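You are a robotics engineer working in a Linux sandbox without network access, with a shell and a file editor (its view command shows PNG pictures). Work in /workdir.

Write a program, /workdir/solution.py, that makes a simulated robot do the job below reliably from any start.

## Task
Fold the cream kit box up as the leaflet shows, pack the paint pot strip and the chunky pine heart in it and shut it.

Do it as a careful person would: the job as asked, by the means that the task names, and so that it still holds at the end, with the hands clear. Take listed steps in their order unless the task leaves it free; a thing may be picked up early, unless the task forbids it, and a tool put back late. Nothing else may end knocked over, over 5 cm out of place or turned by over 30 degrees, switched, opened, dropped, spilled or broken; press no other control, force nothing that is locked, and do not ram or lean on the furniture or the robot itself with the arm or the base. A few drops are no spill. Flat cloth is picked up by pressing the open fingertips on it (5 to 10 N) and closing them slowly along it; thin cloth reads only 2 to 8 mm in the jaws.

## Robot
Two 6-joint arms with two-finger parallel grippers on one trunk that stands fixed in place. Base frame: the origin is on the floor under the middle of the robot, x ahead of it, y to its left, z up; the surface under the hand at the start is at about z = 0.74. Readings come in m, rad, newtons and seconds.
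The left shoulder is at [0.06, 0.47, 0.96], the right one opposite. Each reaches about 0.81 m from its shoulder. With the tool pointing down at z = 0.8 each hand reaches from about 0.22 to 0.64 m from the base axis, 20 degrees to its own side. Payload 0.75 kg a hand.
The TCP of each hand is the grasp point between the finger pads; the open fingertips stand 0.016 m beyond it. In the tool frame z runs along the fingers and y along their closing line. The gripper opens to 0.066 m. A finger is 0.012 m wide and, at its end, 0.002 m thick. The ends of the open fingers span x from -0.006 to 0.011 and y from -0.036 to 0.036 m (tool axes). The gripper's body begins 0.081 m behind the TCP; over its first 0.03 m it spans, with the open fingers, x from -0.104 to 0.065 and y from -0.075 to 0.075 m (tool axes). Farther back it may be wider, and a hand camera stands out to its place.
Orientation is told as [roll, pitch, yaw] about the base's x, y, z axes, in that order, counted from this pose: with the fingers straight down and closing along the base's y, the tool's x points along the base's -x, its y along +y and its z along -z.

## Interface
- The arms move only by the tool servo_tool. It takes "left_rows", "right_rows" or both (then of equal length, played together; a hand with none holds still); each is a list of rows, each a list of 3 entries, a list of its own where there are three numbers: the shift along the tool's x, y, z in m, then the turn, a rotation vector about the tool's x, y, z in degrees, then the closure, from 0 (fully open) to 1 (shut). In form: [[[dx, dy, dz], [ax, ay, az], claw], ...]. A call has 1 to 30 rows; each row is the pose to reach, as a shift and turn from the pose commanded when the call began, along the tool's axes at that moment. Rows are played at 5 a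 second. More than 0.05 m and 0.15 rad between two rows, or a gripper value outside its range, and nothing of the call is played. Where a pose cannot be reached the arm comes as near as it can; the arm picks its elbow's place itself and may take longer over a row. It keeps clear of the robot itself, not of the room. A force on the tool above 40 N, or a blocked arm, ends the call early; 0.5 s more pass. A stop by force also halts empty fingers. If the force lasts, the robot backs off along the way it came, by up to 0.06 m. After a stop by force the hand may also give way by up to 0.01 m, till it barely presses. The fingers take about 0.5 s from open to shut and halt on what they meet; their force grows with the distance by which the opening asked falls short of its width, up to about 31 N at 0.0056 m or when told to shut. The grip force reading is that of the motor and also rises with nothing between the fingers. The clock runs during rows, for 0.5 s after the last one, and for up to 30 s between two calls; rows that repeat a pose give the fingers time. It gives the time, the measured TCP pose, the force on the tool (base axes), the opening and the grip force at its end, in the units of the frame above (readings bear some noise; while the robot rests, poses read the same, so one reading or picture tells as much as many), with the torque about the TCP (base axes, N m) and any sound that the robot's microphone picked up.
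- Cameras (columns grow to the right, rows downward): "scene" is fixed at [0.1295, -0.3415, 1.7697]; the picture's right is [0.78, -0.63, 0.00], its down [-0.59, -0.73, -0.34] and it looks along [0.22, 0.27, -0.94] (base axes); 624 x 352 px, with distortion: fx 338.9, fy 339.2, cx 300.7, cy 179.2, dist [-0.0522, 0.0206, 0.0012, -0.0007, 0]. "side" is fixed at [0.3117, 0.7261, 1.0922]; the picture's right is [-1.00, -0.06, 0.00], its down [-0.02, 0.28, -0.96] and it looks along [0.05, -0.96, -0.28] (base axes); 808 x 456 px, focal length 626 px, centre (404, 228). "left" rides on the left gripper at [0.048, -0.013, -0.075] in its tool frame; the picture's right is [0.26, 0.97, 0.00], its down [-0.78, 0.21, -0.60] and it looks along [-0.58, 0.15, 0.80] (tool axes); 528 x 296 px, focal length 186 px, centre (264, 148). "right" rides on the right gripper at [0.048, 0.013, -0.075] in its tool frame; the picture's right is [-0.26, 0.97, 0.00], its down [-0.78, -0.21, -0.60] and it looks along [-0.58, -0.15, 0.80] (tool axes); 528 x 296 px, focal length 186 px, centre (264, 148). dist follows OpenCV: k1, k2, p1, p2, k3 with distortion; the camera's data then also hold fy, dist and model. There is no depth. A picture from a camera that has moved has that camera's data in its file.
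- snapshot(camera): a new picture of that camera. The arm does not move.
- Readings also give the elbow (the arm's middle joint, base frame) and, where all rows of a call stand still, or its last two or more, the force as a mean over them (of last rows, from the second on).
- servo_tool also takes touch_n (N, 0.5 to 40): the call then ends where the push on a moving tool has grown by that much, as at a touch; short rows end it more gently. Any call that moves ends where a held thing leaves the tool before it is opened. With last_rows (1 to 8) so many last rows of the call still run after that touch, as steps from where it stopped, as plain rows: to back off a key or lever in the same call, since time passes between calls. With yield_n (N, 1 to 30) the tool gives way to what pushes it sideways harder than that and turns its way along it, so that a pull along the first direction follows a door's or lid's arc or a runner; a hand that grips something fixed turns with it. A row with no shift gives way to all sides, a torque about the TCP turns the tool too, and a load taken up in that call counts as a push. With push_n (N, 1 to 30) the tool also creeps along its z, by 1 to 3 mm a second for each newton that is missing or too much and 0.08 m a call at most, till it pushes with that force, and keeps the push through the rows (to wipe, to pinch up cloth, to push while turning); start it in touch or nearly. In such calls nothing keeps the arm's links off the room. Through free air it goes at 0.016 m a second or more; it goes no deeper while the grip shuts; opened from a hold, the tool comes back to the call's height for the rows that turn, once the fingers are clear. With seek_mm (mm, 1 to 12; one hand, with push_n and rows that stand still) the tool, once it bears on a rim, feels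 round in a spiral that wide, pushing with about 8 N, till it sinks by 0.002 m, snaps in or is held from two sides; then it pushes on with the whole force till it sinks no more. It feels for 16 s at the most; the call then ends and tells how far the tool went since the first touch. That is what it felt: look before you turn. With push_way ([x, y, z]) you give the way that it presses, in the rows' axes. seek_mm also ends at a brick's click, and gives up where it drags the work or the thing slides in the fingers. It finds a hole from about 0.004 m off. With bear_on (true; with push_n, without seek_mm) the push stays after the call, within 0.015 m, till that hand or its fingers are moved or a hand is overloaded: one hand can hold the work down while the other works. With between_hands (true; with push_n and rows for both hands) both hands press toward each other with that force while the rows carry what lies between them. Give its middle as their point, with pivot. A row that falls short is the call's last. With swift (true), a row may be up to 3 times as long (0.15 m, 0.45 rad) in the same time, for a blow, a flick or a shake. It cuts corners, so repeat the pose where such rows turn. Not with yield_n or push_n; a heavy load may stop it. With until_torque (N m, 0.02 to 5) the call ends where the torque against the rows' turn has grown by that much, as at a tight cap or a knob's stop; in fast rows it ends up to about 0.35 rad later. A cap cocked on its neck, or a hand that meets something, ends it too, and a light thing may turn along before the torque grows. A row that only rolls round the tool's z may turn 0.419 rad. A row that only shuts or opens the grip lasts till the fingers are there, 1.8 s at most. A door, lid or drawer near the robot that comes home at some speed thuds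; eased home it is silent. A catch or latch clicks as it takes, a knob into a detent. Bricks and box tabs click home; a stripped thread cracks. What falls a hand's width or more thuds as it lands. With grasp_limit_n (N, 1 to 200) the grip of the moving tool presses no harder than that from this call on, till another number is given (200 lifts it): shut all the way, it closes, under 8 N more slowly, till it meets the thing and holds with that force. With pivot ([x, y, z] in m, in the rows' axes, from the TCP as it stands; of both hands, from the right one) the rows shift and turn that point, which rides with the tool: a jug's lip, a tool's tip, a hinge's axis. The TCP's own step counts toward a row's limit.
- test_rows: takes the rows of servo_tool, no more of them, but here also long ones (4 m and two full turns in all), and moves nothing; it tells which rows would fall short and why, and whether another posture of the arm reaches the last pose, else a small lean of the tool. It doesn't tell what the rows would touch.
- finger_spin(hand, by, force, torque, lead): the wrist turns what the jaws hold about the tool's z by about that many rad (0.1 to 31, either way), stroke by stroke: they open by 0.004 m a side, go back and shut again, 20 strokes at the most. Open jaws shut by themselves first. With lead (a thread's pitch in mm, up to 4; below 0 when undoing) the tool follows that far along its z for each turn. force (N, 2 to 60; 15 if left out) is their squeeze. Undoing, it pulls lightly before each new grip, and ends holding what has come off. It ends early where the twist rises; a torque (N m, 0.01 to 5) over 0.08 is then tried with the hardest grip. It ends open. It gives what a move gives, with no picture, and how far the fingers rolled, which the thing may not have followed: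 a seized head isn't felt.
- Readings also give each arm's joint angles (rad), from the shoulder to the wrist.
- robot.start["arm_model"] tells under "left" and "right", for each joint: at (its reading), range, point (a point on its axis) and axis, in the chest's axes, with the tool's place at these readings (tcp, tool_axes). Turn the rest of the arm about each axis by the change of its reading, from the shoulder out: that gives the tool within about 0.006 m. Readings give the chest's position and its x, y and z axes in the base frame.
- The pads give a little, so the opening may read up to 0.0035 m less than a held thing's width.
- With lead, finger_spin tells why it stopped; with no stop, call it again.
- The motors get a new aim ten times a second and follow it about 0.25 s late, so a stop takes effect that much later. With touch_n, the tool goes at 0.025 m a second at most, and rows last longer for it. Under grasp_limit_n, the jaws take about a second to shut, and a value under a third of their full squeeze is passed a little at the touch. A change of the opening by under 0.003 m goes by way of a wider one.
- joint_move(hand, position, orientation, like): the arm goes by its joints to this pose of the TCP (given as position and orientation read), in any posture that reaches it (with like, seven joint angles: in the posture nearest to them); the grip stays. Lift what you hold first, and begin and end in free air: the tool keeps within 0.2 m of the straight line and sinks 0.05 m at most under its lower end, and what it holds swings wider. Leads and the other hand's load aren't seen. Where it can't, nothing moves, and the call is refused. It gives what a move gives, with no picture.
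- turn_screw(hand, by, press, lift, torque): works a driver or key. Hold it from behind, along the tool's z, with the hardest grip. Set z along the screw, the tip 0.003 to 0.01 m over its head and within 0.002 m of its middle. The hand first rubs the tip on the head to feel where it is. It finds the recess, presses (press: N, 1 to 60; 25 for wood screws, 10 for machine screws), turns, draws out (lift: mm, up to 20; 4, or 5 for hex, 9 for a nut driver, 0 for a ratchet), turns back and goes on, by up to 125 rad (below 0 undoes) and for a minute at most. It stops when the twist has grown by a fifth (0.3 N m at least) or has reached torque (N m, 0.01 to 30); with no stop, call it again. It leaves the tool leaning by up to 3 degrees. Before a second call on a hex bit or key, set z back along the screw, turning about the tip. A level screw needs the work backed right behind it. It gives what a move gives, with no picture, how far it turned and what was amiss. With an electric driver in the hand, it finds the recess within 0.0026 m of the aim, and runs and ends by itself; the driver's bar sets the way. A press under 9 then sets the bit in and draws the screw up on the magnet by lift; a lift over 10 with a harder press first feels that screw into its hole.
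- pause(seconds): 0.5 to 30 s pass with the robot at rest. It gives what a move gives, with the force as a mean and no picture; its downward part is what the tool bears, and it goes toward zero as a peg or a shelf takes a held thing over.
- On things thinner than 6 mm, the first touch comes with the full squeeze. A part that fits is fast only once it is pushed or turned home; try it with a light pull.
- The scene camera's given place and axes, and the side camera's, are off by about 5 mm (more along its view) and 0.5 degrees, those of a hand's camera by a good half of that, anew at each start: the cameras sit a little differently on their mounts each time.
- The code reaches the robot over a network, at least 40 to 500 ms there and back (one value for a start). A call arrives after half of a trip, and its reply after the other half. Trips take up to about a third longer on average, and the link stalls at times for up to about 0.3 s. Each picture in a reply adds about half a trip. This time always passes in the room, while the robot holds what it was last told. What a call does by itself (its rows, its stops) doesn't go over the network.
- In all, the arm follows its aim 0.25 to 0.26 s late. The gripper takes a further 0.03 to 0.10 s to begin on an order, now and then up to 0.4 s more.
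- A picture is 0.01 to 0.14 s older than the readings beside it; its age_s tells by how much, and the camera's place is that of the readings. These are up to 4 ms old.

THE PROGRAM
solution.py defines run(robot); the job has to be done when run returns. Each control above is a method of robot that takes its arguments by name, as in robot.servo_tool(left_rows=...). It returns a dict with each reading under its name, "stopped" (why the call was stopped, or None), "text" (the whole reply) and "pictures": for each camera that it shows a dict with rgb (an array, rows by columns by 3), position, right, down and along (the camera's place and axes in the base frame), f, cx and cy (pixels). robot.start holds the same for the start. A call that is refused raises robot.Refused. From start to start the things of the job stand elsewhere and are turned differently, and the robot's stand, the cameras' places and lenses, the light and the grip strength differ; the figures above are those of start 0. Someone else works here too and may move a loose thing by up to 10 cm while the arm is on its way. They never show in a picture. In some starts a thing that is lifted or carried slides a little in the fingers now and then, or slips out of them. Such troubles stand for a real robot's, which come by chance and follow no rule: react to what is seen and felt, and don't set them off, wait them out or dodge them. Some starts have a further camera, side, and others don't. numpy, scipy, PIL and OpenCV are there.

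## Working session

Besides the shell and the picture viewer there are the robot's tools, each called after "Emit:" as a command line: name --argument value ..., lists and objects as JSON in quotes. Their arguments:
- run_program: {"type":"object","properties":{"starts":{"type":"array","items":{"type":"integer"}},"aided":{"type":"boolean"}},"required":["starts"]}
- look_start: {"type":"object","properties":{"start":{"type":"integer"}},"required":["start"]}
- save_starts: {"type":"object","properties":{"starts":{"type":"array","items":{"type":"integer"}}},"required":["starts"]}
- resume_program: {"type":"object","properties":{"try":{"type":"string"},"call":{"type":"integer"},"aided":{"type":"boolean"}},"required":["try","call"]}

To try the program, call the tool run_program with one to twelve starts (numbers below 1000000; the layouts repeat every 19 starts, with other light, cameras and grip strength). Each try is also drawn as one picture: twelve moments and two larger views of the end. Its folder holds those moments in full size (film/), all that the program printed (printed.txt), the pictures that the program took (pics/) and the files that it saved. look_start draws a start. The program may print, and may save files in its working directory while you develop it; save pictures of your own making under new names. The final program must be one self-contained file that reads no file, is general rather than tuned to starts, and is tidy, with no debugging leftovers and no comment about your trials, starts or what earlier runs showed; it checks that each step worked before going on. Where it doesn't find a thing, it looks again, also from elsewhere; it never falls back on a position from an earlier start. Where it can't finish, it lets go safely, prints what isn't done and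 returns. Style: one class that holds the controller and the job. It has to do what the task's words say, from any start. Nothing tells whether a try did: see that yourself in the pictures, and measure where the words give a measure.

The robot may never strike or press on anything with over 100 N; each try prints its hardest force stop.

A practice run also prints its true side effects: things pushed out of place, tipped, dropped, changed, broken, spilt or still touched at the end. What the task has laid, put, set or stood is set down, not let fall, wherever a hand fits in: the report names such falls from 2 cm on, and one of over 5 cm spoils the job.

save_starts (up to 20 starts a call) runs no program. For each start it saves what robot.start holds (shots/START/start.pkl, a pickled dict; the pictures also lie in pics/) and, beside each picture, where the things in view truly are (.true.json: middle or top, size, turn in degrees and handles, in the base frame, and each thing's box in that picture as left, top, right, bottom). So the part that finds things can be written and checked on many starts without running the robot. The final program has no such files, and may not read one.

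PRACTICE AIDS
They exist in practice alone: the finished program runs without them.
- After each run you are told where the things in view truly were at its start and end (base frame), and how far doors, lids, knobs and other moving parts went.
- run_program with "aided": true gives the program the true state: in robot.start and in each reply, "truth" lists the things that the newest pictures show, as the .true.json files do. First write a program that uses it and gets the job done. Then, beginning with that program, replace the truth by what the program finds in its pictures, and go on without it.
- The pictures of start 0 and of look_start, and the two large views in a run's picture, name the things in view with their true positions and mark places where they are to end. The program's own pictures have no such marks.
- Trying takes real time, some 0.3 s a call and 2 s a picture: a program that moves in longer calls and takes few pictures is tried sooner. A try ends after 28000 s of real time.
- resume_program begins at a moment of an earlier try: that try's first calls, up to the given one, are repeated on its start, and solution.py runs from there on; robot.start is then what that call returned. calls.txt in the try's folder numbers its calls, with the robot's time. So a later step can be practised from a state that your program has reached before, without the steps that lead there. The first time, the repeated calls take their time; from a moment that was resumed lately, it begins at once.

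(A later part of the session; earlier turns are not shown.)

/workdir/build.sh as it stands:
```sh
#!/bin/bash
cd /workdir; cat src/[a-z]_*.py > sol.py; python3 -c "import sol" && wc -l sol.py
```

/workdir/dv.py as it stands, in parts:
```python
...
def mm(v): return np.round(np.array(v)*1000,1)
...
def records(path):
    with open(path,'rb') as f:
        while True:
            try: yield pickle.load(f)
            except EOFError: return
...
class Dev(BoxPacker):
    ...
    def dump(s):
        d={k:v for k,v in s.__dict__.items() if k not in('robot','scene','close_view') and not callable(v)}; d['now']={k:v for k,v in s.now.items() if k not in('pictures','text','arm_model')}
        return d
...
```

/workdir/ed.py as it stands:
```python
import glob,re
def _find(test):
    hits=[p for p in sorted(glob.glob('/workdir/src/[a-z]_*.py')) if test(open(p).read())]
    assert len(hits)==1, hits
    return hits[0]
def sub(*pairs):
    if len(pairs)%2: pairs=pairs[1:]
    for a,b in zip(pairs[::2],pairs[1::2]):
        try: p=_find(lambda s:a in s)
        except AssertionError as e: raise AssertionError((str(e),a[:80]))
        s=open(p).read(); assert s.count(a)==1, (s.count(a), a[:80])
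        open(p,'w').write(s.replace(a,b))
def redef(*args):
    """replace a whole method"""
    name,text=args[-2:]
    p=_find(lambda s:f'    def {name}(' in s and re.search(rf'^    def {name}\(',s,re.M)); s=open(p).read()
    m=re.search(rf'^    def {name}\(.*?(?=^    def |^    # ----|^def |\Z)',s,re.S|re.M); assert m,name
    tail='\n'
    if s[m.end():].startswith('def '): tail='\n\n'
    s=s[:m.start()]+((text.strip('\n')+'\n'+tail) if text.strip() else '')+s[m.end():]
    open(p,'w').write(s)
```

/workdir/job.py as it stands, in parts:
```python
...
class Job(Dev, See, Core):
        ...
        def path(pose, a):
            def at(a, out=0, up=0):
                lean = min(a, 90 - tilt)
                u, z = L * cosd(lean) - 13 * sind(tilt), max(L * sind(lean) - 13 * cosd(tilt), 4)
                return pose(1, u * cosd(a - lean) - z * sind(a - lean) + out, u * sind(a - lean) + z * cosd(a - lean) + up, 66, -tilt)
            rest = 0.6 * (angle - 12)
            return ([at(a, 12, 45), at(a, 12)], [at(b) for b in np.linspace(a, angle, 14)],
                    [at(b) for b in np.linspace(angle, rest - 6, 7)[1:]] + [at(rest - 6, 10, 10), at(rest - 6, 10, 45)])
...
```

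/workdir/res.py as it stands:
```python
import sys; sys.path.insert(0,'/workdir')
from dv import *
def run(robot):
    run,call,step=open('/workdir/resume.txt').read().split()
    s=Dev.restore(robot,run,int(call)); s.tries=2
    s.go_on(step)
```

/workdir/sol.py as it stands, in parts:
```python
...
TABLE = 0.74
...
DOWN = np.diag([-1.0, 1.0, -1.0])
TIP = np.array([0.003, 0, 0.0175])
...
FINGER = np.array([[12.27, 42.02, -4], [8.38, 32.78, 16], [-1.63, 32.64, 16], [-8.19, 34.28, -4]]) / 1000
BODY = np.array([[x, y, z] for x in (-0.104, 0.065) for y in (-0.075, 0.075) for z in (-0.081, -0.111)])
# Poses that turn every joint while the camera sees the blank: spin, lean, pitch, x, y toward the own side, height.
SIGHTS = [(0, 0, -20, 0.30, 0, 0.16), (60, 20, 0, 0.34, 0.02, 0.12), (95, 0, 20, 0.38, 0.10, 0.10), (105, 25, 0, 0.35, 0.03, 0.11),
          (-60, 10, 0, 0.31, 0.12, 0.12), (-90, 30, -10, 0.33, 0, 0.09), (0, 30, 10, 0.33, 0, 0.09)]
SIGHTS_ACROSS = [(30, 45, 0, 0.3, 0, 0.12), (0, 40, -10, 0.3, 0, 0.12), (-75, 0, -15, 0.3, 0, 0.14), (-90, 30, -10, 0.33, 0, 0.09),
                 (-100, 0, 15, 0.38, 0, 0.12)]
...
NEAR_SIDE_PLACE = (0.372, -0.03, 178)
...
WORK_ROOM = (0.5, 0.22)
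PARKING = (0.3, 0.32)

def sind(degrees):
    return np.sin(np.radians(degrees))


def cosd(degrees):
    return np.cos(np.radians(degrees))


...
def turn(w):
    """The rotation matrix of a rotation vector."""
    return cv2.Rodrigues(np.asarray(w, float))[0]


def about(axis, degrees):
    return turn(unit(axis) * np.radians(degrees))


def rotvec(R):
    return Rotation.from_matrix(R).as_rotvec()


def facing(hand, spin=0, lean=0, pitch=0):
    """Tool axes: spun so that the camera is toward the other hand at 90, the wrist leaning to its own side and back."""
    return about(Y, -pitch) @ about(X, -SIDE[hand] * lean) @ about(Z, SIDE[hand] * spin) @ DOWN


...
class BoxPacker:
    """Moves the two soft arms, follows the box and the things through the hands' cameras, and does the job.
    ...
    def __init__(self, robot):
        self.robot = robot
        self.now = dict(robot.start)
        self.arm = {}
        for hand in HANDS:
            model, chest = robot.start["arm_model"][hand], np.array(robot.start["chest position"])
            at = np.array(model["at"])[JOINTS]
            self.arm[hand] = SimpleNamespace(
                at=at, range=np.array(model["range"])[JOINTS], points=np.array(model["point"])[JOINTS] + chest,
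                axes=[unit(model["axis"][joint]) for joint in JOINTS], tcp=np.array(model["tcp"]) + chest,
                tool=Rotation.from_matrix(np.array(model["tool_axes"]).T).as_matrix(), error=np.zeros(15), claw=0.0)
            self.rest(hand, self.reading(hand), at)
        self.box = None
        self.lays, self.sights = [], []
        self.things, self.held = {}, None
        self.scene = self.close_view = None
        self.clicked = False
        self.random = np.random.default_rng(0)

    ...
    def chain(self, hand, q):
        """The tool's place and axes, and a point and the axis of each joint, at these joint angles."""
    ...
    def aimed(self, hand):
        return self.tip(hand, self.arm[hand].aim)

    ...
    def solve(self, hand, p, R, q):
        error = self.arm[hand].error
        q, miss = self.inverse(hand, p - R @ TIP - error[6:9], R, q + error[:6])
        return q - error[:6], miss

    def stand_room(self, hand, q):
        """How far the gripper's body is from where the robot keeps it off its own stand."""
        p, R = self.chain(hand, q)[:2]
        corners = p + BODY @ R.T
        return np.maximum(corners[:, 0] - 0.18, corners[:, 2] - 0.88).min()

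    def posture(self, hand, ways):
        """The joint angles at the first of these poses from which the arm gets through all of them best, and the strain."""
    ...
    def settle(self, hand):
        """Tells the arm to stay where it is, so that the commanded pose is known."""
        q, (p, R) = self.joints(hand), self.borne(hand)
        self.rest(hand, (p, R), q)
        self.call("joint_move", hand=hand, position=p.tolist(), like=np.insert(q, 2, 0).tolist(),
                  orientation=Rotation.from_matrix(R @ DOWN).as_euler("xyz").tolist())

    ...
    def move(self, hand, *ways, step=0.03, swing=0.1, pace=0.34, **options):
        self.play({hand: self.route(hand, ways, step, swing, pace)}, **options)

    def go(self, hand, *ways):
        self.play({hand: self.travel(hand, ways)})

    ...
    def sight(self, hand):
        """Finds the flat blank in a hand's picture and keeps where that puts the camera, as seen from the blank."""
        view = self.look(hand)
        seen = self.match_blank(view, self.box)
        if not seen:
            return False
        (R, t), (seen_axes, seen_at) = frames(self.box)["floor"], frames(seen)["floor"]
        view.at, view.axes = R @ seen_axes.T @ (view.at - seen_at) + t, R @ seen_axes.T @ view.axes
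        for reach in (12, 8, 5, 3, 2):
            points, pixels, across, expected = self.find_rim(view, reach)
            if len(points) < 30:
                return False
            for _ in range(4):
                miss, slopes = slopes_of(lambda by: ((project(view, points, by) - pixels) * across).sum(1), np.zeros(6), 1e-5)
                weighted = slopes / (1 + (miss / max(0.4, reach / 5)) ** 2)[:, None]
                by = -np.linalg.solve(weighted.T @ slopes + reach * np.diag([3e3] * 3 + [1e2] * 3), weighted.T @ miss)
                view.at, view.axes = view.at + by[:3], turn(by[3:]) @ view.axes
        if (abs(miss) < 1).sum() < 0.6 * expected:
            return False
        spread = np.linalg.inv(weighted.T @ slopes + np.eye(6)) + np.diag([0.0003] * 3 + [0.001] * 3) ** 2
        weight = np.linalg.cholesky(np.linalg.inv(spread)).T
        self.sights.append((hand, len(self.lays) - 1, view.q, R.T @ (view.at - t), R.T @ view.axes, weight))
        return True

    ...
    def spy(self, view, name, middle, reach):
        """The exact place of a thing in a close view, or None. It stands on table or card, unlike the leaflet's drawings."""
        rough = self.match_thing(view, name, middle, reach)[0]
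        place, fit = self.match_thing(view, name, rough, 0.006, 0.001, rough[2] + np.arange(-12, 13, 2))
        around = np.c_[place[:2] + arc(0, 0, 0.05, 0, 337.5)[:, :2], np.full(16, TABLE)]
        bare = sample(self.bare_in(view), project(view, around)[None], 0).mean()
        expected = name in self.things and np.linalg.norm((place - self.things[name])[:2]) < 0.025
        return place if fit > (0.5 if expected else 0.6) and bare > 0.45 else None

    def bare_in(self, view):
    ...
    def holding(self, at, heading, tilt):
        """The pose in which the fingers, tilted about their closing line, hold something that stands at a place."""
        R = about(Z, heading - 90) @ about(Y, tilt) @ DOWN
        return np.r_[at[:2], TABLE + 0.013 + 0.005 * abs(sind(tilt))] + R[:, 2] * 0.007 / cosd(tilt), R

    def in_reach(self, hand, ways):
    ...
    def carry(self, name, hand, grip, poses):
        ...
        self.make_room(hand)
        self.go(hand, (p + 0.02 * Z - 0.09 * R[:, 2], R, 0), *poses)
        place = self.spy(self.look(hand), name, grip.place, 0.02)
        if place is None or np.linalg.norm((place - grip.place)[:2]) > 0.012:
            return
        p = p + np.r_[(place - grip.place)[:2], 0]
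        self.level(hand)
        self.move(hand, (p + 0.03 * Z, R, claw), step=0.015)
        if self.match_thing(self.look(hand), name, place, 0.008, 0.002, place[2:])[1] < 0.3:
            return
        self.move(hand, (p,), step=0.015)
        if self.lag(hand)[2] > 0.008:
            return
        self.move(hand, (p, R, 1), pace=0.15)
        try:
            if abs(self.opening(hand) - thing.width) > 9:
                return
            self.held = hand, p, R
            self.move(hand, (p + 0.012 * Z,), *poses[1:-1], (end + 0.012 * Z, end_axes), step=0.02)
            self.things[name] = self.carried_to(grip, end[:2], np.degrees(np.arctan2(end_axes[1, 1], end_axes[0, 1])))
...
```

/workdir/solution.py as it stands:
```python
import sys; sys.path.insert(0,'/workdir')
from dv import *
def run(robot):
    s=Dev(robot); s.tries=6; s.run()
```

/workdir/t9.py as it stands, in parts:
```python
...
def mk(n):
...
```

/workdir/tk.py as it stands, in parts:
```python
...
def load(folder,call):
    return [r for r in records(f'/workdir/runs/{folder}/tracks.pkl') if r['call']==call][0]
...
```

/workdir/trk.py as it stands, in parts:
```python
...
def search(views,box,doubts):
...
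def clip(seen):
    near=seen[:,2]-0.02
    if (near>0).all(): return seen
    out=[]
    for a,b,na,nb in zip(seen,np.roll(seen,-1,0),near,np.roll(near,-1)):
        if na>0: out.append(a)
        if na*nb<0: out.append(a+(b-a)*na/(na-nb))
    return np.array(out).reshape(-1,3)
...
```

```bash
cd /workdir && ls runs | tail -14; tail -60 runs/100_start144/log.txt | cut -c1-220; grep -n "robot's body" -r runs/100_start144/calls.txt | head -3 | cut -c1-400
```

```text
098_start125
099_start125
100_start112
100_start113
100_start120
100_start134
100_start137
100_start138
100_start139
100_start144
100_start150
100_start151
100_start41
100_start54
[616 1328] == STEP pack
[620 1338] spy paint 0.85 [239. 265. 270.] [241. 263. 752.] 90.0 0
[624 1352] carry paint left tilt -40 head 75 to [290.  314.1 749.2] cpu 87
[626 1360] spy paint 0.97 None [241. 263. 752.] 90.0 0
[628 1365] spy paint 0.87 [238. 266. 270.] [241. 263. 752.] 90.0 0
[632 1379] carry paint left tilt -24 head 285 to [290.  323.1 748. ] cpu 96
[634 1386] spy paint 0.97 [238. 266. 270.] [241. 263. 752.] 90.0 0
[636 1389] close paint 0.79 [238. 266. 270.] [array([241., 263., 752.])]
[637 1391] REPLY left hand out of reach, approa row 2 (row 2: the arm would meet the robot's body; short by 0.013 m an attempt>pack>carry:948
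[638 1392] TROUBLE the arm fell short of a pose attempt>pack>carry:948
[638 1392] FAILED the arm fell short of a pose @ ['carry:948', 'move:449', 'play:91', 'play:431'] Rs=91 Ls=90 Lf=90 Rb=91 front=90 ridge=94 inner=86 back=11 lid=35 Rw=91 Lw=92 flap=58 box=348,-22,179
[646 1404] see survey 347,-19,180 off [-1  3  1] back=10/11 lid=37/35 
[649 1409] see survey 347,-19,180 off [-1  3  1] back=12/11 lid=35/35 
[649 1409] == STEP pack
[653 1418] spy paint 0.85 [239. 265. 270.] [241. 263. 752.] 90.0 0
[657 1431] carry paint left tilt -40 head 75 to [290.  314.1 749.2] cpu 106
[659 1439] spy paint 0.96 None [241. 263. 752.] 90.0 0
[661 1445] spy paint 0.89 [238. 265. 270.] [241. 263. 752.] 90.0 0
[665 1458] carry paint left tilt -24 head 285 to [290.  323.1 748. ] cpu 114
[667 1465] spy paint 0.97 [237. 266. 270.] [241. 263. 752.] 90.0 0
[669 1468] close paint 0.79 [237. 266. 270.] [array([241., 263., 752.])]
[670 1470] REPLY left hand out of reach, approa row 2 (row 2: the arm would meet the robot's body; short by 0.014 m an attempt>pack>carry:948
[671 1472] TROUBLE the arm fell short of a pose attempt>pack>carry:948
[671 1472] FAILED the arm fell short of a pose @ ['carry:948', 'move:449', 'play:91', 'play:431'] Rs=91 Ls=90 Lf=90 Rb=91 front=90 ridge=94 inner=86 back=11 lid=35 Rw=91 Lw=92 flap=58 box=348,-22,179
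[679 1483] see survey 347,-19,180 off [-1  3  1] back=12/11 lid=35/35 
[682 1487] see survey 347,-18,180 off [-1  4  1] back=12/11 lid=34/35 
[682 1487] == STEP pack
[686 1497] spy paint 0.85 [239. 265. 270.] [241. 263. 752.] 90.0 0
[690 1510] carry paint left tilt -40 head 75 to [290.  314.1 749.2] cpu 125
[692 1518] spy paint 0.97 None [241. 263. 752.] 90.0 0
[694 1524] spy paint 0.88 [238. 265. 270.] [241. 263. 752.] 90.0 0
[698 1537] carry paint left tilt -24 head 285 to [290.  323.1 748. ] cpu 133
[700 1544] spy paint 0.99 [238. 265. 270.] [241. 263. 752.] 90.0 0
[702 1548] close paint 0.76 [238. 265. 270.] [array([241., 263., 752.])]
[703 1550] REPLY left hand out of reach, approa row 2 (row 2: the arm would meet the robot's body; short by 0.008 m an attempt>pack>carry:948
[704 1551] TROUBLE the arm fell short of a pose attempt>pack>carry:948
[704 1551] FAILED the arm fell short of a pose @ ['carry:948', 'move:449', 'play:91', 'play:431'] Rs=91 Ls=90 Lf=90 Rb=91 front=90 ridge=94 inner=86 back=11 lid=35 Rw=91 Lw=92 flap=58 box=348,-22,179
[712 1563] see survey 347,-18,180 off [-1  4  1] back=10/11 lid=36/35 
[715 1567] see survey 347,-19,180 off [-1  3  1] back=11/11 lid=36/35 
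[715 1567] == STEP pack
[719 1576] spy paint 0.88 [239. 265. 270.] [241. 263. 752.] 90.0 0
[723 1590] carry paint left tilt -40 head 75 to [290.  314.1 749.2] cpu 144
[725 1597] spy paint 0.97 None [241. 263. 752.] 90.0 0
[727 1603] spy paint 0.88 [238. 265.  90.] [241. 263. 752.] 90.0 0
[731 1616] carry paint left tilt -24 head 105 to [290.  323.1 748. ] cpu 152
[733 1623] spy paint 0.99 [237. 266. 270.] [241. 263. 752.] 90.0 0
[735 1627] close paint 0.79 [237. 266. 270.] [array([241., 263., 752.])]
[736 1629] REPLY left hand out of reach, approa row 2 (row 2: the arm would meet the robot's body; short by 0.012 m an attempt>pack>carry:948
[737 1630] TROUBLE the arm fell short of a pose attempt>pack>carry:948
[737 1630] FAILED the arm fell short of a pose @ ['carry:948', 'move:449', 'play:91', 'play:431'] Rs=91 Ls=90 Lf=90 Rb=91 front=90 ridge=94 inner=86 back=11 lid=35 Rw=91 Lw=92 flap=58 box=348,-22,179
[745 1641] see survey 347,-18,180 off [-1  4  1] back=14/11 lid=32/35 
[748 1646] see survey 347,-19,180 off [-1  3  1] back=13/11 lid=33/35 
[748 1646] == STEP pack
[752 1655] spy paint 0.86 [239. 264. 270.] [241. 263. 752.] 90.0 0
[756 1669] carry paint left tilt -40 head 285 to [290.  325.9 749.2] cpu 163
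[758 1676] spy paint 0.97 [238. 266. 270.] [241. 263. 752.] 90.0 0
[760 1680] close paint 0.61 [236. 268. 270.] [array([241., 263., 752.])]
[761 1681] REPLY left hand out of reach, approa row 2 (row 2: the arm would meet the robot's body; short by 0.005 m an attempt>pack>carry:948
[762 1682] TROUBLE the arm fell short of a pose attempt>pack>carry:948
[762 1682] FAILED the arm fell short of a pose @ ['carry:948', 'move:449', 'play:91', 'play:431'] Rs=91 Ls=90 Lf=90 Rb=91 front=90 ridge=94 inner=86 back=11 lid=35 Rw=91 Lw=92 flap=58 box=348,-22,179
```

```bash
cd /workdir && cat > t10.py <<'E'
from dv import *
recs=[d for d in records('runs/100_start144/states.pkl') if d.get('calls') in (636,637,760,761,735)]
for d in recs:
    s=Dev.__new__(Dev); s.__dict__.update(d); s.quiet=True
    p,R=s.aimed('left'); q=s.arm['left'].aim
    print(d['calls'],mm(p),np.round(R[:,2],2),np.round(R[:,0],2),np.round(np.degrees(q)),'room',mm(s.stand_room('left',q)))
    q2=s.solve('left',p-0.03*Z,R,q)[0]
    pp,RR,pts,ax=s.chain('left',q2)
    print('  room',mm(s.stand_room('left',q2)),'tcp',mm(pp),'\n',mm(pp+BODY@RR.T),'\n',mm(pts))
E
PYTHONPATH=. python3 t10.py; grep -h "out of reach" -r runs/100_start144/*.txt | head -2 | cut -c1-500; ls runs/100_start144
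```

```text
[604 1311] REPLY left hand out of reach, approa row 2 (row 2: the arm would meet the robot's body; short by 0.009 m an attempt>pack>carry:948
[637 1391] REPLY left hand out of reach, approa row 2 (row 2: the arm would meet the robot's body; short by 0.013 m an attempt>pack>carry:948
calls.txt
film
film.png
log.txt
moves.txt
pics
pics.pkl
printed.txt
solution.py
states.pkl
tracks.pklTraceback (most recent call last):
  File "/workdir/t10.py", line 1, in <module>
    from dv import *
  File "/workdir/dv.py", line 2, in <module>
    from sol import *
  File "/workdir/sol.py", line 5, in <module>
    import cv2
ModuleNotFoundError: No module named 'cv2'
```

```bash
cd /workdir && cat > probe.py <<'E'
import sys; sys.path.insert(0,'/workdir')
from dv import *
def run(robot):
    s=BoxPacker(robot); rng=np.random.default_rng(1); out=[]
    hand='left'
    for roll in (-120,0,120):
        s.settle(hand)
        s.go(hand,(np.array([0.36,0.28,0.95]),facing(hand,0)@about(Z,roll),0))
        p0,R0=s.arm[hand].sent
        n=0
        while n<150:
            y=rng.uniform(0.0,0.42); z=rng.uniform(0.746,0.80) if rng.random()<0.4 else 0.748
            tilt=rng.uniform(-48,48); lean=rng.uniform(-20,20)*(rng.random()<0.5); head=rng.uniform(-70,70)
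            R=facing(hand,0)@about(Z,roll+head)@about(Y,tilt)@about(X,lean)
            q=s.arm[hand].aim; ok=True
            for t in np.linspace(0,1,5)[1:]:
                q,m=s.solve(hand,np.array([0.36,0.28,0.95])*(1-t)+t*np.array([0.38,y,z]),R0@turn(rotvec(R0.T@R)*t),q)
            for x in (0.33,0.28,0.23):
                q,m=s.solve(hand,np.array([x,y,z]),R,q); ok&=m<0.001
            if not ok: continue
            n+=1
            xs=np.r_[0.38,np.arange(0.34,0.17,-0.006)][:30]
            rows=[[(R0.T@(np.array([x,y,z])-R@TIP-p0)).tolist(),np.degrees(rotvec(R0.T@R)).tolist(),0.3] for x in xs]
            try: r=robot.test_rows(left_rows=rows); txt=r['text']
            except robot.Refused as e: txt='REFUSED '+str(e)
            out.append(dict(y=y,z=z,R=R,xs=xs,text=txt,tilt=tilt,lean=lean,head=roll+head))
        pickle.dump(out,open('probe.pkl','wb'))
E
cp probe.py solution.py
```

```text
(no output)
```

Emit:
run_program --starts '[3]'

```text
start 3: the program ran to its end; ended at 190 s after 456 calls; force stops 0; side effects: none; picture: runs/101_start3/film.png
truly, at the start (base frame, m): cream kit box middle [0.311, -0.225, 0.741], turned 156.0 degrees; paint pot strip middle [0.315, 0.099, 0.752], turned -149.0 degrees; cream kit box inside top [0.31, -0.227, 0.742], turned 156.0 degrees; chunky pine heart middle [0.576, -0.069, 0.75], turned -84.0 degrees; cream kit box back wall middle [0.267, -0.323, 0.741], turned to -0.0 degrees (shut 90.0, open 0.0); cream kit box left back ear middle [0.361, -0.364, 0.741], turned to 0.0 degrees (shut 90.0, open 0.0); cream kit box right front ear middle [0.26, -0.086, 0.741], turned to -0.0 degrees (shut 90.0, open 0.0); cream kit box left side middle [0.404, -0.267, 0.741], turned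 to -0.0 degrees (shut 90.0, open 0.0); cream kit box inner wall middle [0.377, -0.075, 0.741], turned to -0.0 degrees (shut 90.0, open 0.0); cream kit box lid middle [0.226, -0.417, 0.741], turned to 0.0 degrees (shut 90.0, open 0.0); cream kit box left lid wing middle [0.309, -0.458, 0.741], turned to 0.0 degrees (shut 90.0, open 0.0); cream kit box wall top middle [0.366, -0.101, 0.741], turned to -0.0 degrees (shut 90.0, open 0.0); cream kit box front wall middle [0.354, -0.127, 0.741], turned to -0.0 degrees (shut 90.0, open 0.0); cream kit box right side middle [0.217, -0.184, 0.741], turned to -0.0 degrees (shut 90.0, open 0.0); cream kit box left front ear middle [0.448, -0.169, 0.741], turned to -0.0 degrees (shut 90.0, open 0.0); cream kit box lid flap middle [0.186, -0.507, 0.741], turned to 0.0 degrees (shut 90.0, open 0.0)
truly, at the end (base frame, m): cream kit box middle [0.311, -0.225, 0.741], turned 156.0 degrees; paint pot strip middle [0.315, 0.099, 0.752], turned -149.0 degrees; cream kit box inside top [0.31, -0.227, 0.742], turned 156.0 degrees; chunky pine heart middle [0.576, -0.069, 0.75], turned -84.0 degrees; blue sock middle [0.549, 0.24, 0.744], its own corners (two of the hem, then the upper outer ends) [[0.408, 0.277, 0.745], [0.541, 0.174, 0.745], [0.701, 0.247, 0.746], [0.674, 0.297, 0.747]], the middle of its top edge [0.521, 0.245, 0.741], 100% lying open; cream kit box back wall middle [0.267, -0.323, 0.741], turned to -0.0 degrees (shut 90.0, open 0.0); cream kit box left back ear middle [0.361, -0.364, 0.741], turned to 0.0 degrees (shut 90.0, open 0.0); blue sock middle [0.549, 0.145, 0.744], its own corners (two of the hem, then the upper outer ends) [[0.408, 0.182, 0.745], [0.541, 0.079, 0.745], [0.701, 0.152, 0.746], [0.674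, 0.202, 0.747]], the middle of its top edge [0.521, 0.15, 0.741], 100% lying open; cream kit box left side middle [0.404, -0.267, 0.741], turned to -0.0 degrees (shut 90.0, open 0.0); cream kit box lid middle [0.226, -0.417, 0.741], turned to 0.0 degrees (shut 90.0, open 0.0); cream kit box left lid wing middle [0.309, -0.458, 0.741], turned to 0.0 degrees (shut 90.0, open 0.0); cream kit box right side middle [0.217, -0.184, 0.741], turned to -0.0 degrees (shut 90.0, open 0.0); cream kit box front wall middle [0.354, -0.127, 0.741], turned to -0.0 degrees (shut 90.0, open 0.0); cream kit box left front ear middle [0.448, -0.169, 0.741], turned to -0.0 degrees (shut 90.0, open 0.0); cream kit box lid flap middle [0.186, -0.507, 0.741], turned to 0.0 degrees (shut 90.0, open 0.0); cream kit box wall top middle [0.366, -0.101, 0.741], turned to -0.0 degrees (shut 90.0, open 0.0)
truly, parts that move: cream kit box back wall turns from 90 (shut) to 0 (open) degrees: -0 at the start, -0 to -0 on the way, -0 at the end; cream kit box left back ear turns from 90 (shut) to 0 (open) degrees: 0 at the start, 0 to 0 on the way, 0 at the end; cream kit box right front ear turns from 90 (shut) to 0 (open) degrees: -0 at the start, -0 to -0 on the way, -0 at the end; cream kit box left side turns from 90 (shut) to 0 (open) degrees: -0 at the start, -0 to -0 on the way, -0 at the end; cream kit box inner wall turns from 90 (shut) to 0 (open) degrees: -0 at the start, -0 to -0 on the way, -0 at the end; cream kit box lid turns from 90 (shut) to 0 (open) degrees: 0 at the start, 0 to 0 on the way, 0 at the end; cream kit box left lid wing turns from 90 (shut) to 0 (open) degrees: 0 at the start, 0 to 0 on the way, 0 at the end; cream kit box wall top turns from 90 (shut) to 0 (open)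 degrees: -0 at the start, -0 to -0 on the way, -0 at the end
```

```bash
cd /workdir && cp sol.py solution.py && python3 -c "
import pickle
d=pickle.load(open('runs/101_start3/probe.pkl','rb'));print(len(d))
for x in d[:3]: print(x['text'][:900]);print()
"
```

```text
450
left hand would fall short: row 19, 20, 21, 22, 23, 24, 25, 26, 27, 28, 29, 30 (row 19: the arm would meet the robot's body; short by 0.008 m and 0.0 rad; no clear posture reaches the last pose from here)

left hand would fall short: row 18, 19, 20, 21, 22, 23, 24, 25, 26, 27, 28, 29, 30 (row 18: the arm would meet the robot's body; short by 0.006 m and 0.0 rad; no clear posture reaches the last pose from here)

left hand would fall short: row 21, 22, 23, 24, 25, 26, 27, 28, 29, 30 (row 21: the arm would meet the robot's body; short by 0.006 m and 0.0 rad; no clear posture reaches the last pose from here)
```

```bash
cd /workdir && cat > t10.py <<'E'
from dv import *
import re
from scipy.optimize import least_squares
d=pickle.load(open('runs/101_start3/probe.pkl','rb'))
D=[];other=0
for x in d:
    m=re.search(r"\(row (\d+): the arm would meet the robot's body; short by ([\d.]+) m",x['text'])
    if m and int(m[1])>2: x['lim']=x['xs'][int(m[1])-1]+float(m[2]); D.append(x)
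    else: other+=1; (other<8) and print(round(x['tilt']),round(x['lean']),round(x['y'],2),x['text'][-170:])
print(len(D),other)
P=np.array([np.array([x['lim'],x['y'],x['z']])-x['R']@TIP for x in D]); Rs=np.array([x['R'] for x in D])
def old():
    c=P[:,None]+np.einsum('nij,kj->nki',Rs,BODY); return np.maximum(c[...,0]-0.18,c[...,2]-0.88).min(1)
o=old(); print('old',np.percentile(o*1000,[0,5,25,50,75,95,100]))
def model(v,K):
    c=v[2:].reshape(K,4); w=P[:,None]+np.einsum('nij,kj->nki',Rs,c[:,:3])
    a,b=w[...,0]-v[0],w[...,2]-v[1]
    return (np.hypot(np.maximum(a,0),np.maximum(b,0))+np.minimum(np.maximum(a,b),0)-c[:,3]).min(1)
rng=np.random.default_rng(0)
for K in (2,3,4,5,6):
    best=None
    for t in range(40):
        v0=np.r_[0.14,0.833,np.c_[rng.normal(0,0.04,(K,2)),rng.uniform(-0.16,-0.02,K),np.full(K,0.06)].ravel()]
        r=least_squares(lambda v:np.r_[model(v,K),0.1*(v[:2]-[0.14,0.833]),0.002*(v-v0)],v0,loss='soft_l1',f_scale=0.002,max_nfev=60)
        if best is None or r.cost<best.cost: best=r
    print(K,np.percentile(model(best.x,K)*1000,[0,5,25,50,75,95,100]).round(1),mm(best.x[:2]),mm(best.x[2:]).reshape(K,4).tolist())
E
timeout 550 python3 t10.py
```

```text
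48 0 0.29 1, 22, 23, 24, 25, 26, 27, 28, 29, 30 (row 1: joint 6 at its end (1 is at the shoulder); short by 0.139 m and 0.785 rad; no clear posture reaches the last pose from here)
19 15 0.39 , 23, 24, 25, 26, 27, 28, 29, 30 (row 1: the arm can't take that pose from this posture; short by 0.021 m and 0.035 rad; no clear posture reaches the last pose from here)
41 11 0.3 1, 22, 23, 24, 25, 26, 27, 28, 29, 30 (row 1: joint 6 at its end (1 is at the shoulder); short by 0.104 m and 0.436 rad; no clear posture reaches the last pose from here)
-28 -7 0.06 1, 22, 23, 24, 25, 26, 27, 28, 29, 30 (row 1: joint 2 at its end (1 is at the shoulder); short by 0.006 m and 0.017 rad; no clear posture reaches the last pose from here)
43 0 0.07 1, 22, 23, 24, 25, 26, 27, 28, 29, 30 (row 1: joint 6 at its end (1 is at the shoulder); short by 0.102 m and 0.262 rad; no clear posture reaches the last pose from here)
45 0 0.14 l short: row 1, 2, 26, 27, 28, 29, 30 (row 1: joint 2 at its end (1 is at the shoulder); short by 0.024 m and 0.105 rad; no clear posture reaches the last pose from here)
47 -14 0.26 every row is in reach
427 23
old [-54.36862726 -41.8299173  -29.4670495  -18.81999142  -6.61924625  14.95231283  46.04552401]
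2 [-32.9 -17.3  -4.2   0.3   3.    9.3  28.2] [258.5 877.2] [[-16.6, -0.3, -105.2, -5.7], [4.0, 2.5, -51.9, -22.9]]
3 [-29.7  -8.5  -3.   -0.1   3.   11.1  29.2] [123.4 813.1] [[-97.9, 0.3, -115.4, 79.1], [2.8, -27.6, -72.6, 103.1], [-0.0, 30.5, -74.8, 102.0]]
4 [-16.6  -7.2  -2.2  -0.    2.    8.8  32.1] [155.7 824.1] [[1.2, 31.2, -42.5, 55.9], [0.2, 46.6, -85.4, 55.5], [-88.5, 0.4, -111.4, 52.9], [4.1, -25.1, -76.3, 72.4]]
5 [-14.5  -5.6  -1.8   0.1   1.7   5.9  34.2] [169.8 827.6] [[2.5, 34.0, -41.2, 38.7], [-0.1, 45.5, -85.0, 42.2], [3.0, -25.3, -90.7, 60.0], [-84.5, 0.5, -108.5, 41.8], [1.7, -32.4, -39.3, 39.8]]
6 [-8.9 -4.8 -1.6  0.   1.4  4.9 35.7] [172.2 828.5] [[53.2, -13.5, -81.2, 17.3], [-0.8, -41.6, -86.9, 43.4], [2.3, 34.0, -41.0, 36.2], [-84.7, 0.4, -109.0, 39.2], [2.0, -32.6, -40.5, 37.7], [-0.1, 47.3, -84.9, 38.2]]
```

```bash
cd /workdir && python3 - <<'E'
src=open('t10.py').read().split('rng=np.random')[0]
exec(src)
def build(v):
    return np.r_[0.14,0.833,0,v[0],v[1],v[2],0,-v[0],v[1],v[2],0,v[3],v[4],v[5],0,-v[3],v[4],v[5],v[6],0,v[7],v[8],v[9],-0.013,v[10],v[11],0,0,v[12],v[13],0,0,v[14],v[15]]
v0=np.array([33,-41,66,45,-86,70,-85,-109,68,53,-81,50,-200,60,0,30])/1000
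f=lambda v:model(np.r_[v[16:],build(v)[2:]],8)
r=least_squares(lambda v:np.r_[f(v),0.02*(v-np.r_[v0,0.14,0.833])],np.r_[v0,0.14,0.833],loss='soft_l1',f_scale=0.002)
print(mm(r.x)); e=f(r.x); print(np.percentile(e*1000,[0,1,5,25,50,75,95,99,100]).round(1))
for i in np.argsort(-abs(e))[:14]:
    x=D[i]; print(mm(e[i]),round(x['y'],2),round(x['z'],3),round(x['tilt']),round(x['lean']),round(x['head']),np.round(x['R'][:,2],2),np.round(x['R'][:,0],2),mm(x['lim']))
E
```

```text
48 0 0.29 1, 22, 23, 24, 25, 26, 27, 28, 29, 30 (row 1: joint 6 at its end (1 is at the shoulder); short by 0.139 m and 0.785 rad; no clear posture reaches the last pose from here)
19 15 0.39 , 23, 24, 25, 26, 27, 28, 29, 30 (row 1: the arm can't take that pose from this posture; short by 0.021 m and 0.035 rad; no clear posture reaches the last pose from here)
41 11 0.3 1, 22, 23, 24, 25, 26, 27, 28, 29, 30 (row 1: joint 6 at its end (1 is at the shoulder); short by 0.104 m and 0.436 rad; no clear posture reaches the last pose from here)
-28 -7 0.06 1, 22, 23, 24, 25, 26, 27, 28, 29, 30 (row 1: joint 2 at its end (1 is at the shoulder); short by 0.006 m and 0.017 rad; no clear posture reaches the last pose from here)
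43 0 0.07 1, 22, 23, 24, 25, 26, 27, 28, 29, 30 (row 1: joint 6 at its end (1 is at the shoulder); short by 0.102 m and 0.262 rad; no clear posture reaches the last pose from here)
45 0 0.14 l short: row 1, 2, 26, 27, 28, 29, 30 (row 1: joint 2 at its end (1 is at the shoulder); short by 0.024 m and 0.105 rad; no clear posture reaches the last pose from here)
47 -14 0.26 every row is in reach
427 23
old [-54.36862726 -41.8299173  -29.4670495  -18.81999142  -6.61924625  14.95231283  46.04552401]
[  34.7  -40.5   37.4   45.5  -85.3   40.9  -84.4 -109.3   40.4   45.9  -80.8   24.8 -200.    60.    22.5    6.7  171.   828.1]
[-9.3 -6.8 -4.6 -1.7  0.1  1.5  5.1  8.6 35.7]
35.7 0.42 0.792 10 0 -139 [ 0.13 -0.12 -0.98] [ 0.75 -0.64  0.18] 274.0
24.9 0.37 0.756 -7 0 186 [-0.13  0.01 -0.99] [ 0.99 -0.1  -0.13] 237.0
9.4 0.3 0.778 38 0 25 [-0.56  0.26 -0.79] [-0.72  0.33  0.61] 198.0
9.4 0.29 0.767 -46 -17 -132 [-0.68  0.32 -0.66] [ 0.46 -0.52 -0.72] 200.0
-9.3 0.29 0.752 12 0 184 [ 0.2  -0.01 -0.98] [ 0.98 -0.07  0.2 ] 225.0
-8.8 0.04 0.753 5 3 -90 [ 0.05 -0.09 -0.99] [-0.   -1.    0.09] 242.0
8.6 0.42 0.771 12 7 -107 [ 0.18 -0.16 -0.97] [ 0.28 -0.94  0.21] 267.0
8.6 0.16 0.748 38 -18 -36 [-0.66 -0.09 -0.75] [-0.64 -0.46  0.62] 191.0
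8.4 0.39 0.748 0 -17 -160 [-0.1  -0.27 -0.96] [ 0.94 -0.34  0.  ] 267.0
7.6 0.01 0.748 -47 6 25 [ 0.62 -0.4  -0.68] [-0.62  0.28 -0.73] 303.0
7.6 0.41 0.795 -39 2 45 [ 0.41 -0.47 -0.78] [-0.55  0.55 -0.62] 272.0
-7.5 0.29 0.774 -42 -13 -91 [-0.24  0.64 -0.73] [ 0.01 -0.75 -0.66] 221.0
7.3 0.24 0.787 41 0 33 [-0.55  0.36 -0.75] [-0.63  0.41  0.66] 201.0
-7.3 0.08 0.748 -17 0 182 [-0.3   0.01 -0.95] [ 0.95 -0.03 -0.3 ] 188.0
```

```bash
cd /workdir && ls runs | cut -c1-3 | sort | uniq -c | tail -12; grep -H "held thing\|left the tool\|thud" runs/09[2-9]*/log.txt runs/100*/log.txt | grep -i "carry\|put_back" | cut -c1-200 | head -20; for r in 100 096; do for f in runs/${r}_*; do echo -n "$(basename $f):$(grep -c '] carry' $f/log.txt 2>/dev/null) "; done; echo; done
```

```text
      1 090
      1 091
      8 092
     10 093
     12 094
     12 095
     12 096
      1 097
      1 098
      1 099
     12 100
      1 101
runs/093_start53/log.txt:[545 1015] REPLY stopped in row 8 (left hand) the held thing left the tool; the commanded pose is now the measured o attempt>pack>carry:925
runs/093_start53/log.txt:[545 1015] TROUBLE the arm was stopped: stopped in row 8 (left hand): the held thing left the tool; the comma attempt>pack>carry:925
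runs/093_start53/log.txt:[547 1018] FAILED the arm was stopped: stopped in row 8 (left hand): the held thing left the tool; @ ['carry:925', 'move:446', 'play:89', 'play:424'] Rs=90 Ls=90 Lf=90 front=9
runs/094_start100/log.txt:[46 82] REPLY stopped in row 9 (left hand) the held thing left the tool; the commanded pose is now the measured o attempt>park>carry:928
runs/094_start100/log.txt:[46 82] TROUBLE the arm was stopped: stopped in row 9 (left hand): the held thing left the tool; the comma attempt>park>carry:928
runs/094_start100/log.txt:[48 86] FAILED the arm was stopped: stopped in row 9 (left hand): the held thing left the tool; @ ['carry:928', 'move:446', 'play:89', 'play:424']  box=429,-69,171
100_start112:5 100_start113:3 100_start120:4 100_start134:4 100_start137:4 100_start138:4 100_start139:4 100_start144:13 100_start150:4 100_start151:3 100_start41:5 100_start54:3 
096_start119: 096_start120: 096_start121: 096_start122: 096_start123: 096_start124: 096_start125: 096_start126: 096_start128: 096_start129: 096_start133: 096_start136: 
```

```bash
cd /workdir && cp sol.py old/sol_100.py && cat > /tmp/e1.py <<'E'
from ed import *
sub('''BODY = np.array([[x, y, z] for x in (-0.104, 0.065) for y in (-0.075, 0.075) for z in (-0.081, -0.111)])
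''','''BODY = np.array([[x, y, z] for x in (-0.104, 0.065) for y in (-0.075, 0.075) for z in (-0.081, -0.111)])
# The robot keeps these points of the tool frame 0.04 m off its own stand, whose upper front edge is at this x and z.
HULL = np.array([[0, 33, -40], [0, -33, -40], [0, 46, -85], [0, -46, -85], [-85, 0, -109], [31, 0, -81]]) / 1000
STAND = np.array([0.175, 0.83])
''',
'''        """How far the gripper's body is from where the robot keeps it off its own stand."""
        p, R = self.chain(hand, q)[:2]
        corners = p + BODY @ R.T
        return np.maximum(corners[:, 0] - 0.18, corners[:, 2] - 0.88).min()
''','''        """How much nearer to its own stand the robot would let the gripper come."""
        p, R = self.chain(hand, q)[:2]
        return np.linalg.norm(np.maximum((p + HULL @ R.T)[:, ::2] - STAND, 0), axis=1).min() - 0.04
''',
'PARKING = (0.3, 0.32)','PARKING = (0.33, 0.32)',
'''        self.things, self.held = {}, None
''','''        self.things, self.held, self.barred = {}, None, []
''',
'''        return place if fit > (0.5 if expected else 0.6) and bare > 0.45 else None
''','''        least_fit, least_bare = (0.5, 0.25) if expected else (0.6, 0.45)
        return place if fit > least_fit and bare > least_bare else None
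''',
'''        """The pose in which the fingers, tilted about their closing line, hold something that stands at a place."""
        R = about(Z, heading - 90) @ about(Y, tilt) @ DOWN
        return np.r_[at[:2], TABLE + 0.013 + 0.005 * abs(sind(tilt))] + R[:, 2] * 0.007 / cosd(tilt), R
''','''        """The pose that holds something at a place, tilted about the closing line and, near the stand, leaning away from that."""
        lean = np.clip(400 * (0.275 - at[0]), 0, 12) * cosd(heading)
        R = about(Z, heading - 90) @ about(X, -lean) @ about(Y, tilt) @ DOWN
        return np.r_[at[:2], TABLE + 0.013 + 0.005 * abs(sind(tilt)) + 0.015 * abs(sind(lean))] + R[:, 2] * 0.007 / cosd(tilt), R
''',
'''                return False
        return self.posture(hand, ways)[1] < 1.5
''','''                return False
            if any(np.linalg.norm(p - at) < 0.02 and abs(R - axes).max() < 0.2 for at, axes in self.barred):
                return False
        return self.posture(hand, ways)[1] < 1.5
''',
'''place[2:])[1] < 0.3:
            return
        self.move(hand, (p,), step=0.015)
''','''place[2:])[1] < 0.4:
            return
        try:
            self.move(hand, (p,), step=0.015)
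        except RuntimeError:
            self.barred.append((p, R))
            raise
''')
E
python3 /tmp/e1.py && ./build.sh && cat > t10b.py <<'E'
exec(open('t10.py').read().split('def model')[0])
c=P[:,None]+np.einsum('nij,kj->nki',Rs,HULL)
e=np.linalg.norm(np.maximum(c[...,::2]-STAND,0),axis=2).min(1)-0.04
print(np.percentile(e*1000,[0,1,5,25,50,75,95,99,100]).round(1))
from t9 import mk
import sol, importlib.util
sp=importlib.util.spec_from_file_location('o','old/sol_100.py'); o=importlib.util.module_from_spec(sp); sp.loader.exec_module(o)
for n in (0,3,7):
  s=mk(n)
  x,y,yaw=NEAR_SIDE_PLACE
  for R in (about(Z, yaw - 180) @ facing("right", spin) for spin in (90, -90)):
    q=s.posture("right", [(np.array([x - 0.108, y - 0.05, TABLE]), R)])[0]
    print(n,mm(s.stand_room('right',q)),mm(o.BoxPacker.stand_room(s,'right',q)))
E
python3 t10b.py | tail -7
```

```text
1596 sol.py
[-19.1 -13.5 -11.   -6.8  -4.5  -2.8  -0.1   4.9  29.9]
0 4.7 5.3
0 4.9 6.9
3 4.7 5.3
3 4.9 6.9
7 4.7 5.3
7 4.9 6.9
```

```bash
cd /workdir && echo "100_start144 616 pack" > resume.txt && cp res.py solution.py
```

```text
(no output)
```

Emit:
resume_program --try "100_start144" --call 616 --aided true

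```text
start 144: the program ran to its end; ended at 1474 s after 66 calls; force stops 0; side effects: none; picture: runs/102_start144/film.png
truly, at the start (base frame, m): cream kit box middle [0.401, -0.31, 0.741], turned -149.0 degrees; paint pot strip middle [0.445, 0.194, 0.752], turned 11.0 degrees; cream kit box inside top [0.402, -0.311, 0.742], turned -149.0 degrees; chunky pine heart middle [0.421, 0.01, 0.75], turned -87.0 degrees; cream kit box right side middle [0.313, -0.362, 0.741], turned to -0.0 degrees (shut 90.0, open 0.0); cream kit box front wall middle [0.346, -0.218, 0.741], turned to -0.0 degrees (shut 90.0, open 0.0); cream kit box back wall middle [0.456, -0.402, 0.741], turned to -0.0 degrees (shut 90.0, open 0.0); cream kit box left side middle [0.489, -0.257, 0.741], turned to -0.0 degrees (shut 90.0, open 0.0); cream kit box inner wall middle [0.316, -0.168, 0.741], turned to -0.0 degrees (shut 90.0, open 0.0); cream kit box wall top middle [0.331, -0.193, 0.741], turned to -0.0 degrees (shut 90.0, open 0.0); cream kit box right front ear middle [0.258, -0.271, 0.741], turned to -0.0 degrees (shut 90.0, open 0.0); cream kit box right back ear middle [0.368, -0.454, 0.741], turned to 0.0 degrees (shut 90.0, open 0.0); cream kit box left front ear middle [0.434, -0.165, 0.741], turned to -0.0 degrees (shut 90.0, open 0.0); cream kit box left back ear middle [0.543, -0.349, 0.741], turned to 0.0 degrees (shut 90.0, open 0.0); cream kit box lid middle [0.508, -0.49, 0.741], turned to 0.0 degrees (shut 90.0, open 0.0); cream kit box right lid wing middle [0.431, -0.54, 0.741], turned to 0.0 degrees (shut 90.0, open 0.0)
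truly, at the end (base frame, m): cream kit box middle [0.347, -0.025, 0.741], turned 179.0 degrees; paint pot strip middle [0.345, -0.051, 0.754], turned -2.0 degrees; cream kit box inside top [0.347, -0.026, 0.742], turned 179.0 degrees; chunky pine heart middle [0.352, 0.004, 0.752], turned 45.0 degrees; cream kit box wall top middle [0.348, 0.053, 0.794], turned to 93.1 degrees (shut 90.0, open 0.0); cream kit box front wall middle [0.348, 0.056, 0.768], turned to 89.5 degrees (shut 90.0, open 0.0); cream kit box inner wall middle [0.348, 0.05, 0.768], turned to 86.1 degrees (shut 90.0, open 0.0); cream kit box lid flap middle [0.348, 0.046, 0.768], turned to 86.0 degrees (shut 90.0, open 0.0); cream kit box left front ear middle [0.395, 0.052, 0.768], turned to 89.6 degrees (shut 90.0, open 0.0); cream kit box lid middle [0.346, -0.031, 0.792], turned to 93.8 degrees (shut 90.0, open 0.0); cream kit box right lid wing middle [0.274, -0.027, 0.771], turned to 89.9 degrees (shut 90.0, open 0.0); cream kit box right side middle [0.271, -0.023, 0.768], turned to 91.3 degrees (shut 90.0, open 0.0); cream kit box left lid wing middle [0.419, -0.029, 0.771], turned to 90.7 degrees (shut 90.0, open 0.0); cream kit box right back ear middle [0.298, -0.102, 0.767], turned to 89.5 degrees (shut 90.0, open 0.0); cream kit box back wall middle [0.345, -0.106, 0.768], turned to 87.8 degrees (shut 90.0, open 0.0); cream kit box left side middle [0.423, -0.026, 0.768], turned to 89.6 degrees (shut 90.0, open 0.0)
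truly, parts that move: cream kit box right side turns from 90 (shut) to 0 (open) degrees: -0 at the start, -0 to 154.3 on the way, 91.3 at the end; cream kit box front wall turns from 90 (shut) to 0 (open) degrees: -0 at the start, -0.7 to 90.6 on the way, 89.5 at the end; cream kit box back wall turns from 90 (shut) to 0 (open) degrees: -0 at the start, -5.2 to 87.8 on the way, 87.8 at the end; cream kit box left side turns from 90 (shut) to 0 (open) degrees: -0 at the start, -0 to 150.7 on the way, 89.6 at the end; cream kit box inner wall turns from 90 (shut) to 0 (open) degrees: -0 at the start, -0.1 to 145.1 on the way, 86.1 at the end; cream kit box wall top turns from 90 (shut) to 0 (open) degrees: -0 at the start, -0.6 to 95.7 on the way, 93.1 at the end; cream kit box right front ear turns from 90 (shut) to 0 (open) degrees: -0 at the start, -52.9 to 161.7 on the way, 89.6 at the end; cream kit box right back ear turns from 90 (shut) to 0 (open) degrees: 0 at the start, -52.8 to 162.7 on the way, 89.5 at the end
```

```bash
cd /workdir && cut -c1-170 runs/102_start144/log.txt; diff sol.py solution.py | wc -l
```

```text
[618 1332] == STEP pack
[622 1339] spy paint 0.85 [239. 265.  90.] [241. 263. 752.] 90.0 0
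[622 1339] carry paint left tilt 0 head 270 to [347.3 -48.9 748. ] cpu 1
[624 1343] spy paint 0.94 [238. 264. 270.] [241. 263. 752.] 90.0 0
[626 1347] close paint 0.78 [238. 264. 270.] [array([241., 263., 752.])]
[634 1369] spy paint 0.99 [347. -46.  -2.] [346. -49. 754.] 358.0 0
[636 1374] spy pine  1.13 [359. 317. 230.] [363. 313. 750.] 229.0 0
[636 1374] carry pine  left tilt 16 head 134 to [347.1   1.1 749.4] cpu 2
[638 1378] spy pine  1.05 [359. 316. 228.] [363. 313. 750.] 229.0 0
[640 1381] close pine  0.98 [359. 316. 228.] [array([363., 313., 750.])]
[649 1406] spy pine  1.03 [353.   8.  46.] [353.   5. 752.] 45.0 0
[649 1406] == DONE pack Rs=91 Ls=90 Lf=90 Rb=91 Lb=90 front=90 ridge=94 inner=86 back=11 Rw=91 Lw=92 flap=58 box=348,-23,179 cpu 3
[651 1409] == STEP shut
[654 1412] see survey 348,-20,180 off [0 3 1] back=11/11 lid=35/35 flap=59/58 
[666 1438] see tuck_flap 348,-20,180 off [1 4 1] lid=70/71 flap=62/59 
[680 1468] see survey 346,-22,180 off [-1  3  1] back=88/88 lid=93/94 
[682 1473] == DONE shut Rs=91 Ls=90 Lf=90 Rb=90 front=90 ridge=93 inner=86 back=88 lid=94 Rw=90 Lw=91 flap=86 box=347,-25,179 cpu 6
1604
```

```bash
cd /workdir && cp sol.py solution.py && cp sol.py old/sol_103.py
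```

```text
(no output)
```

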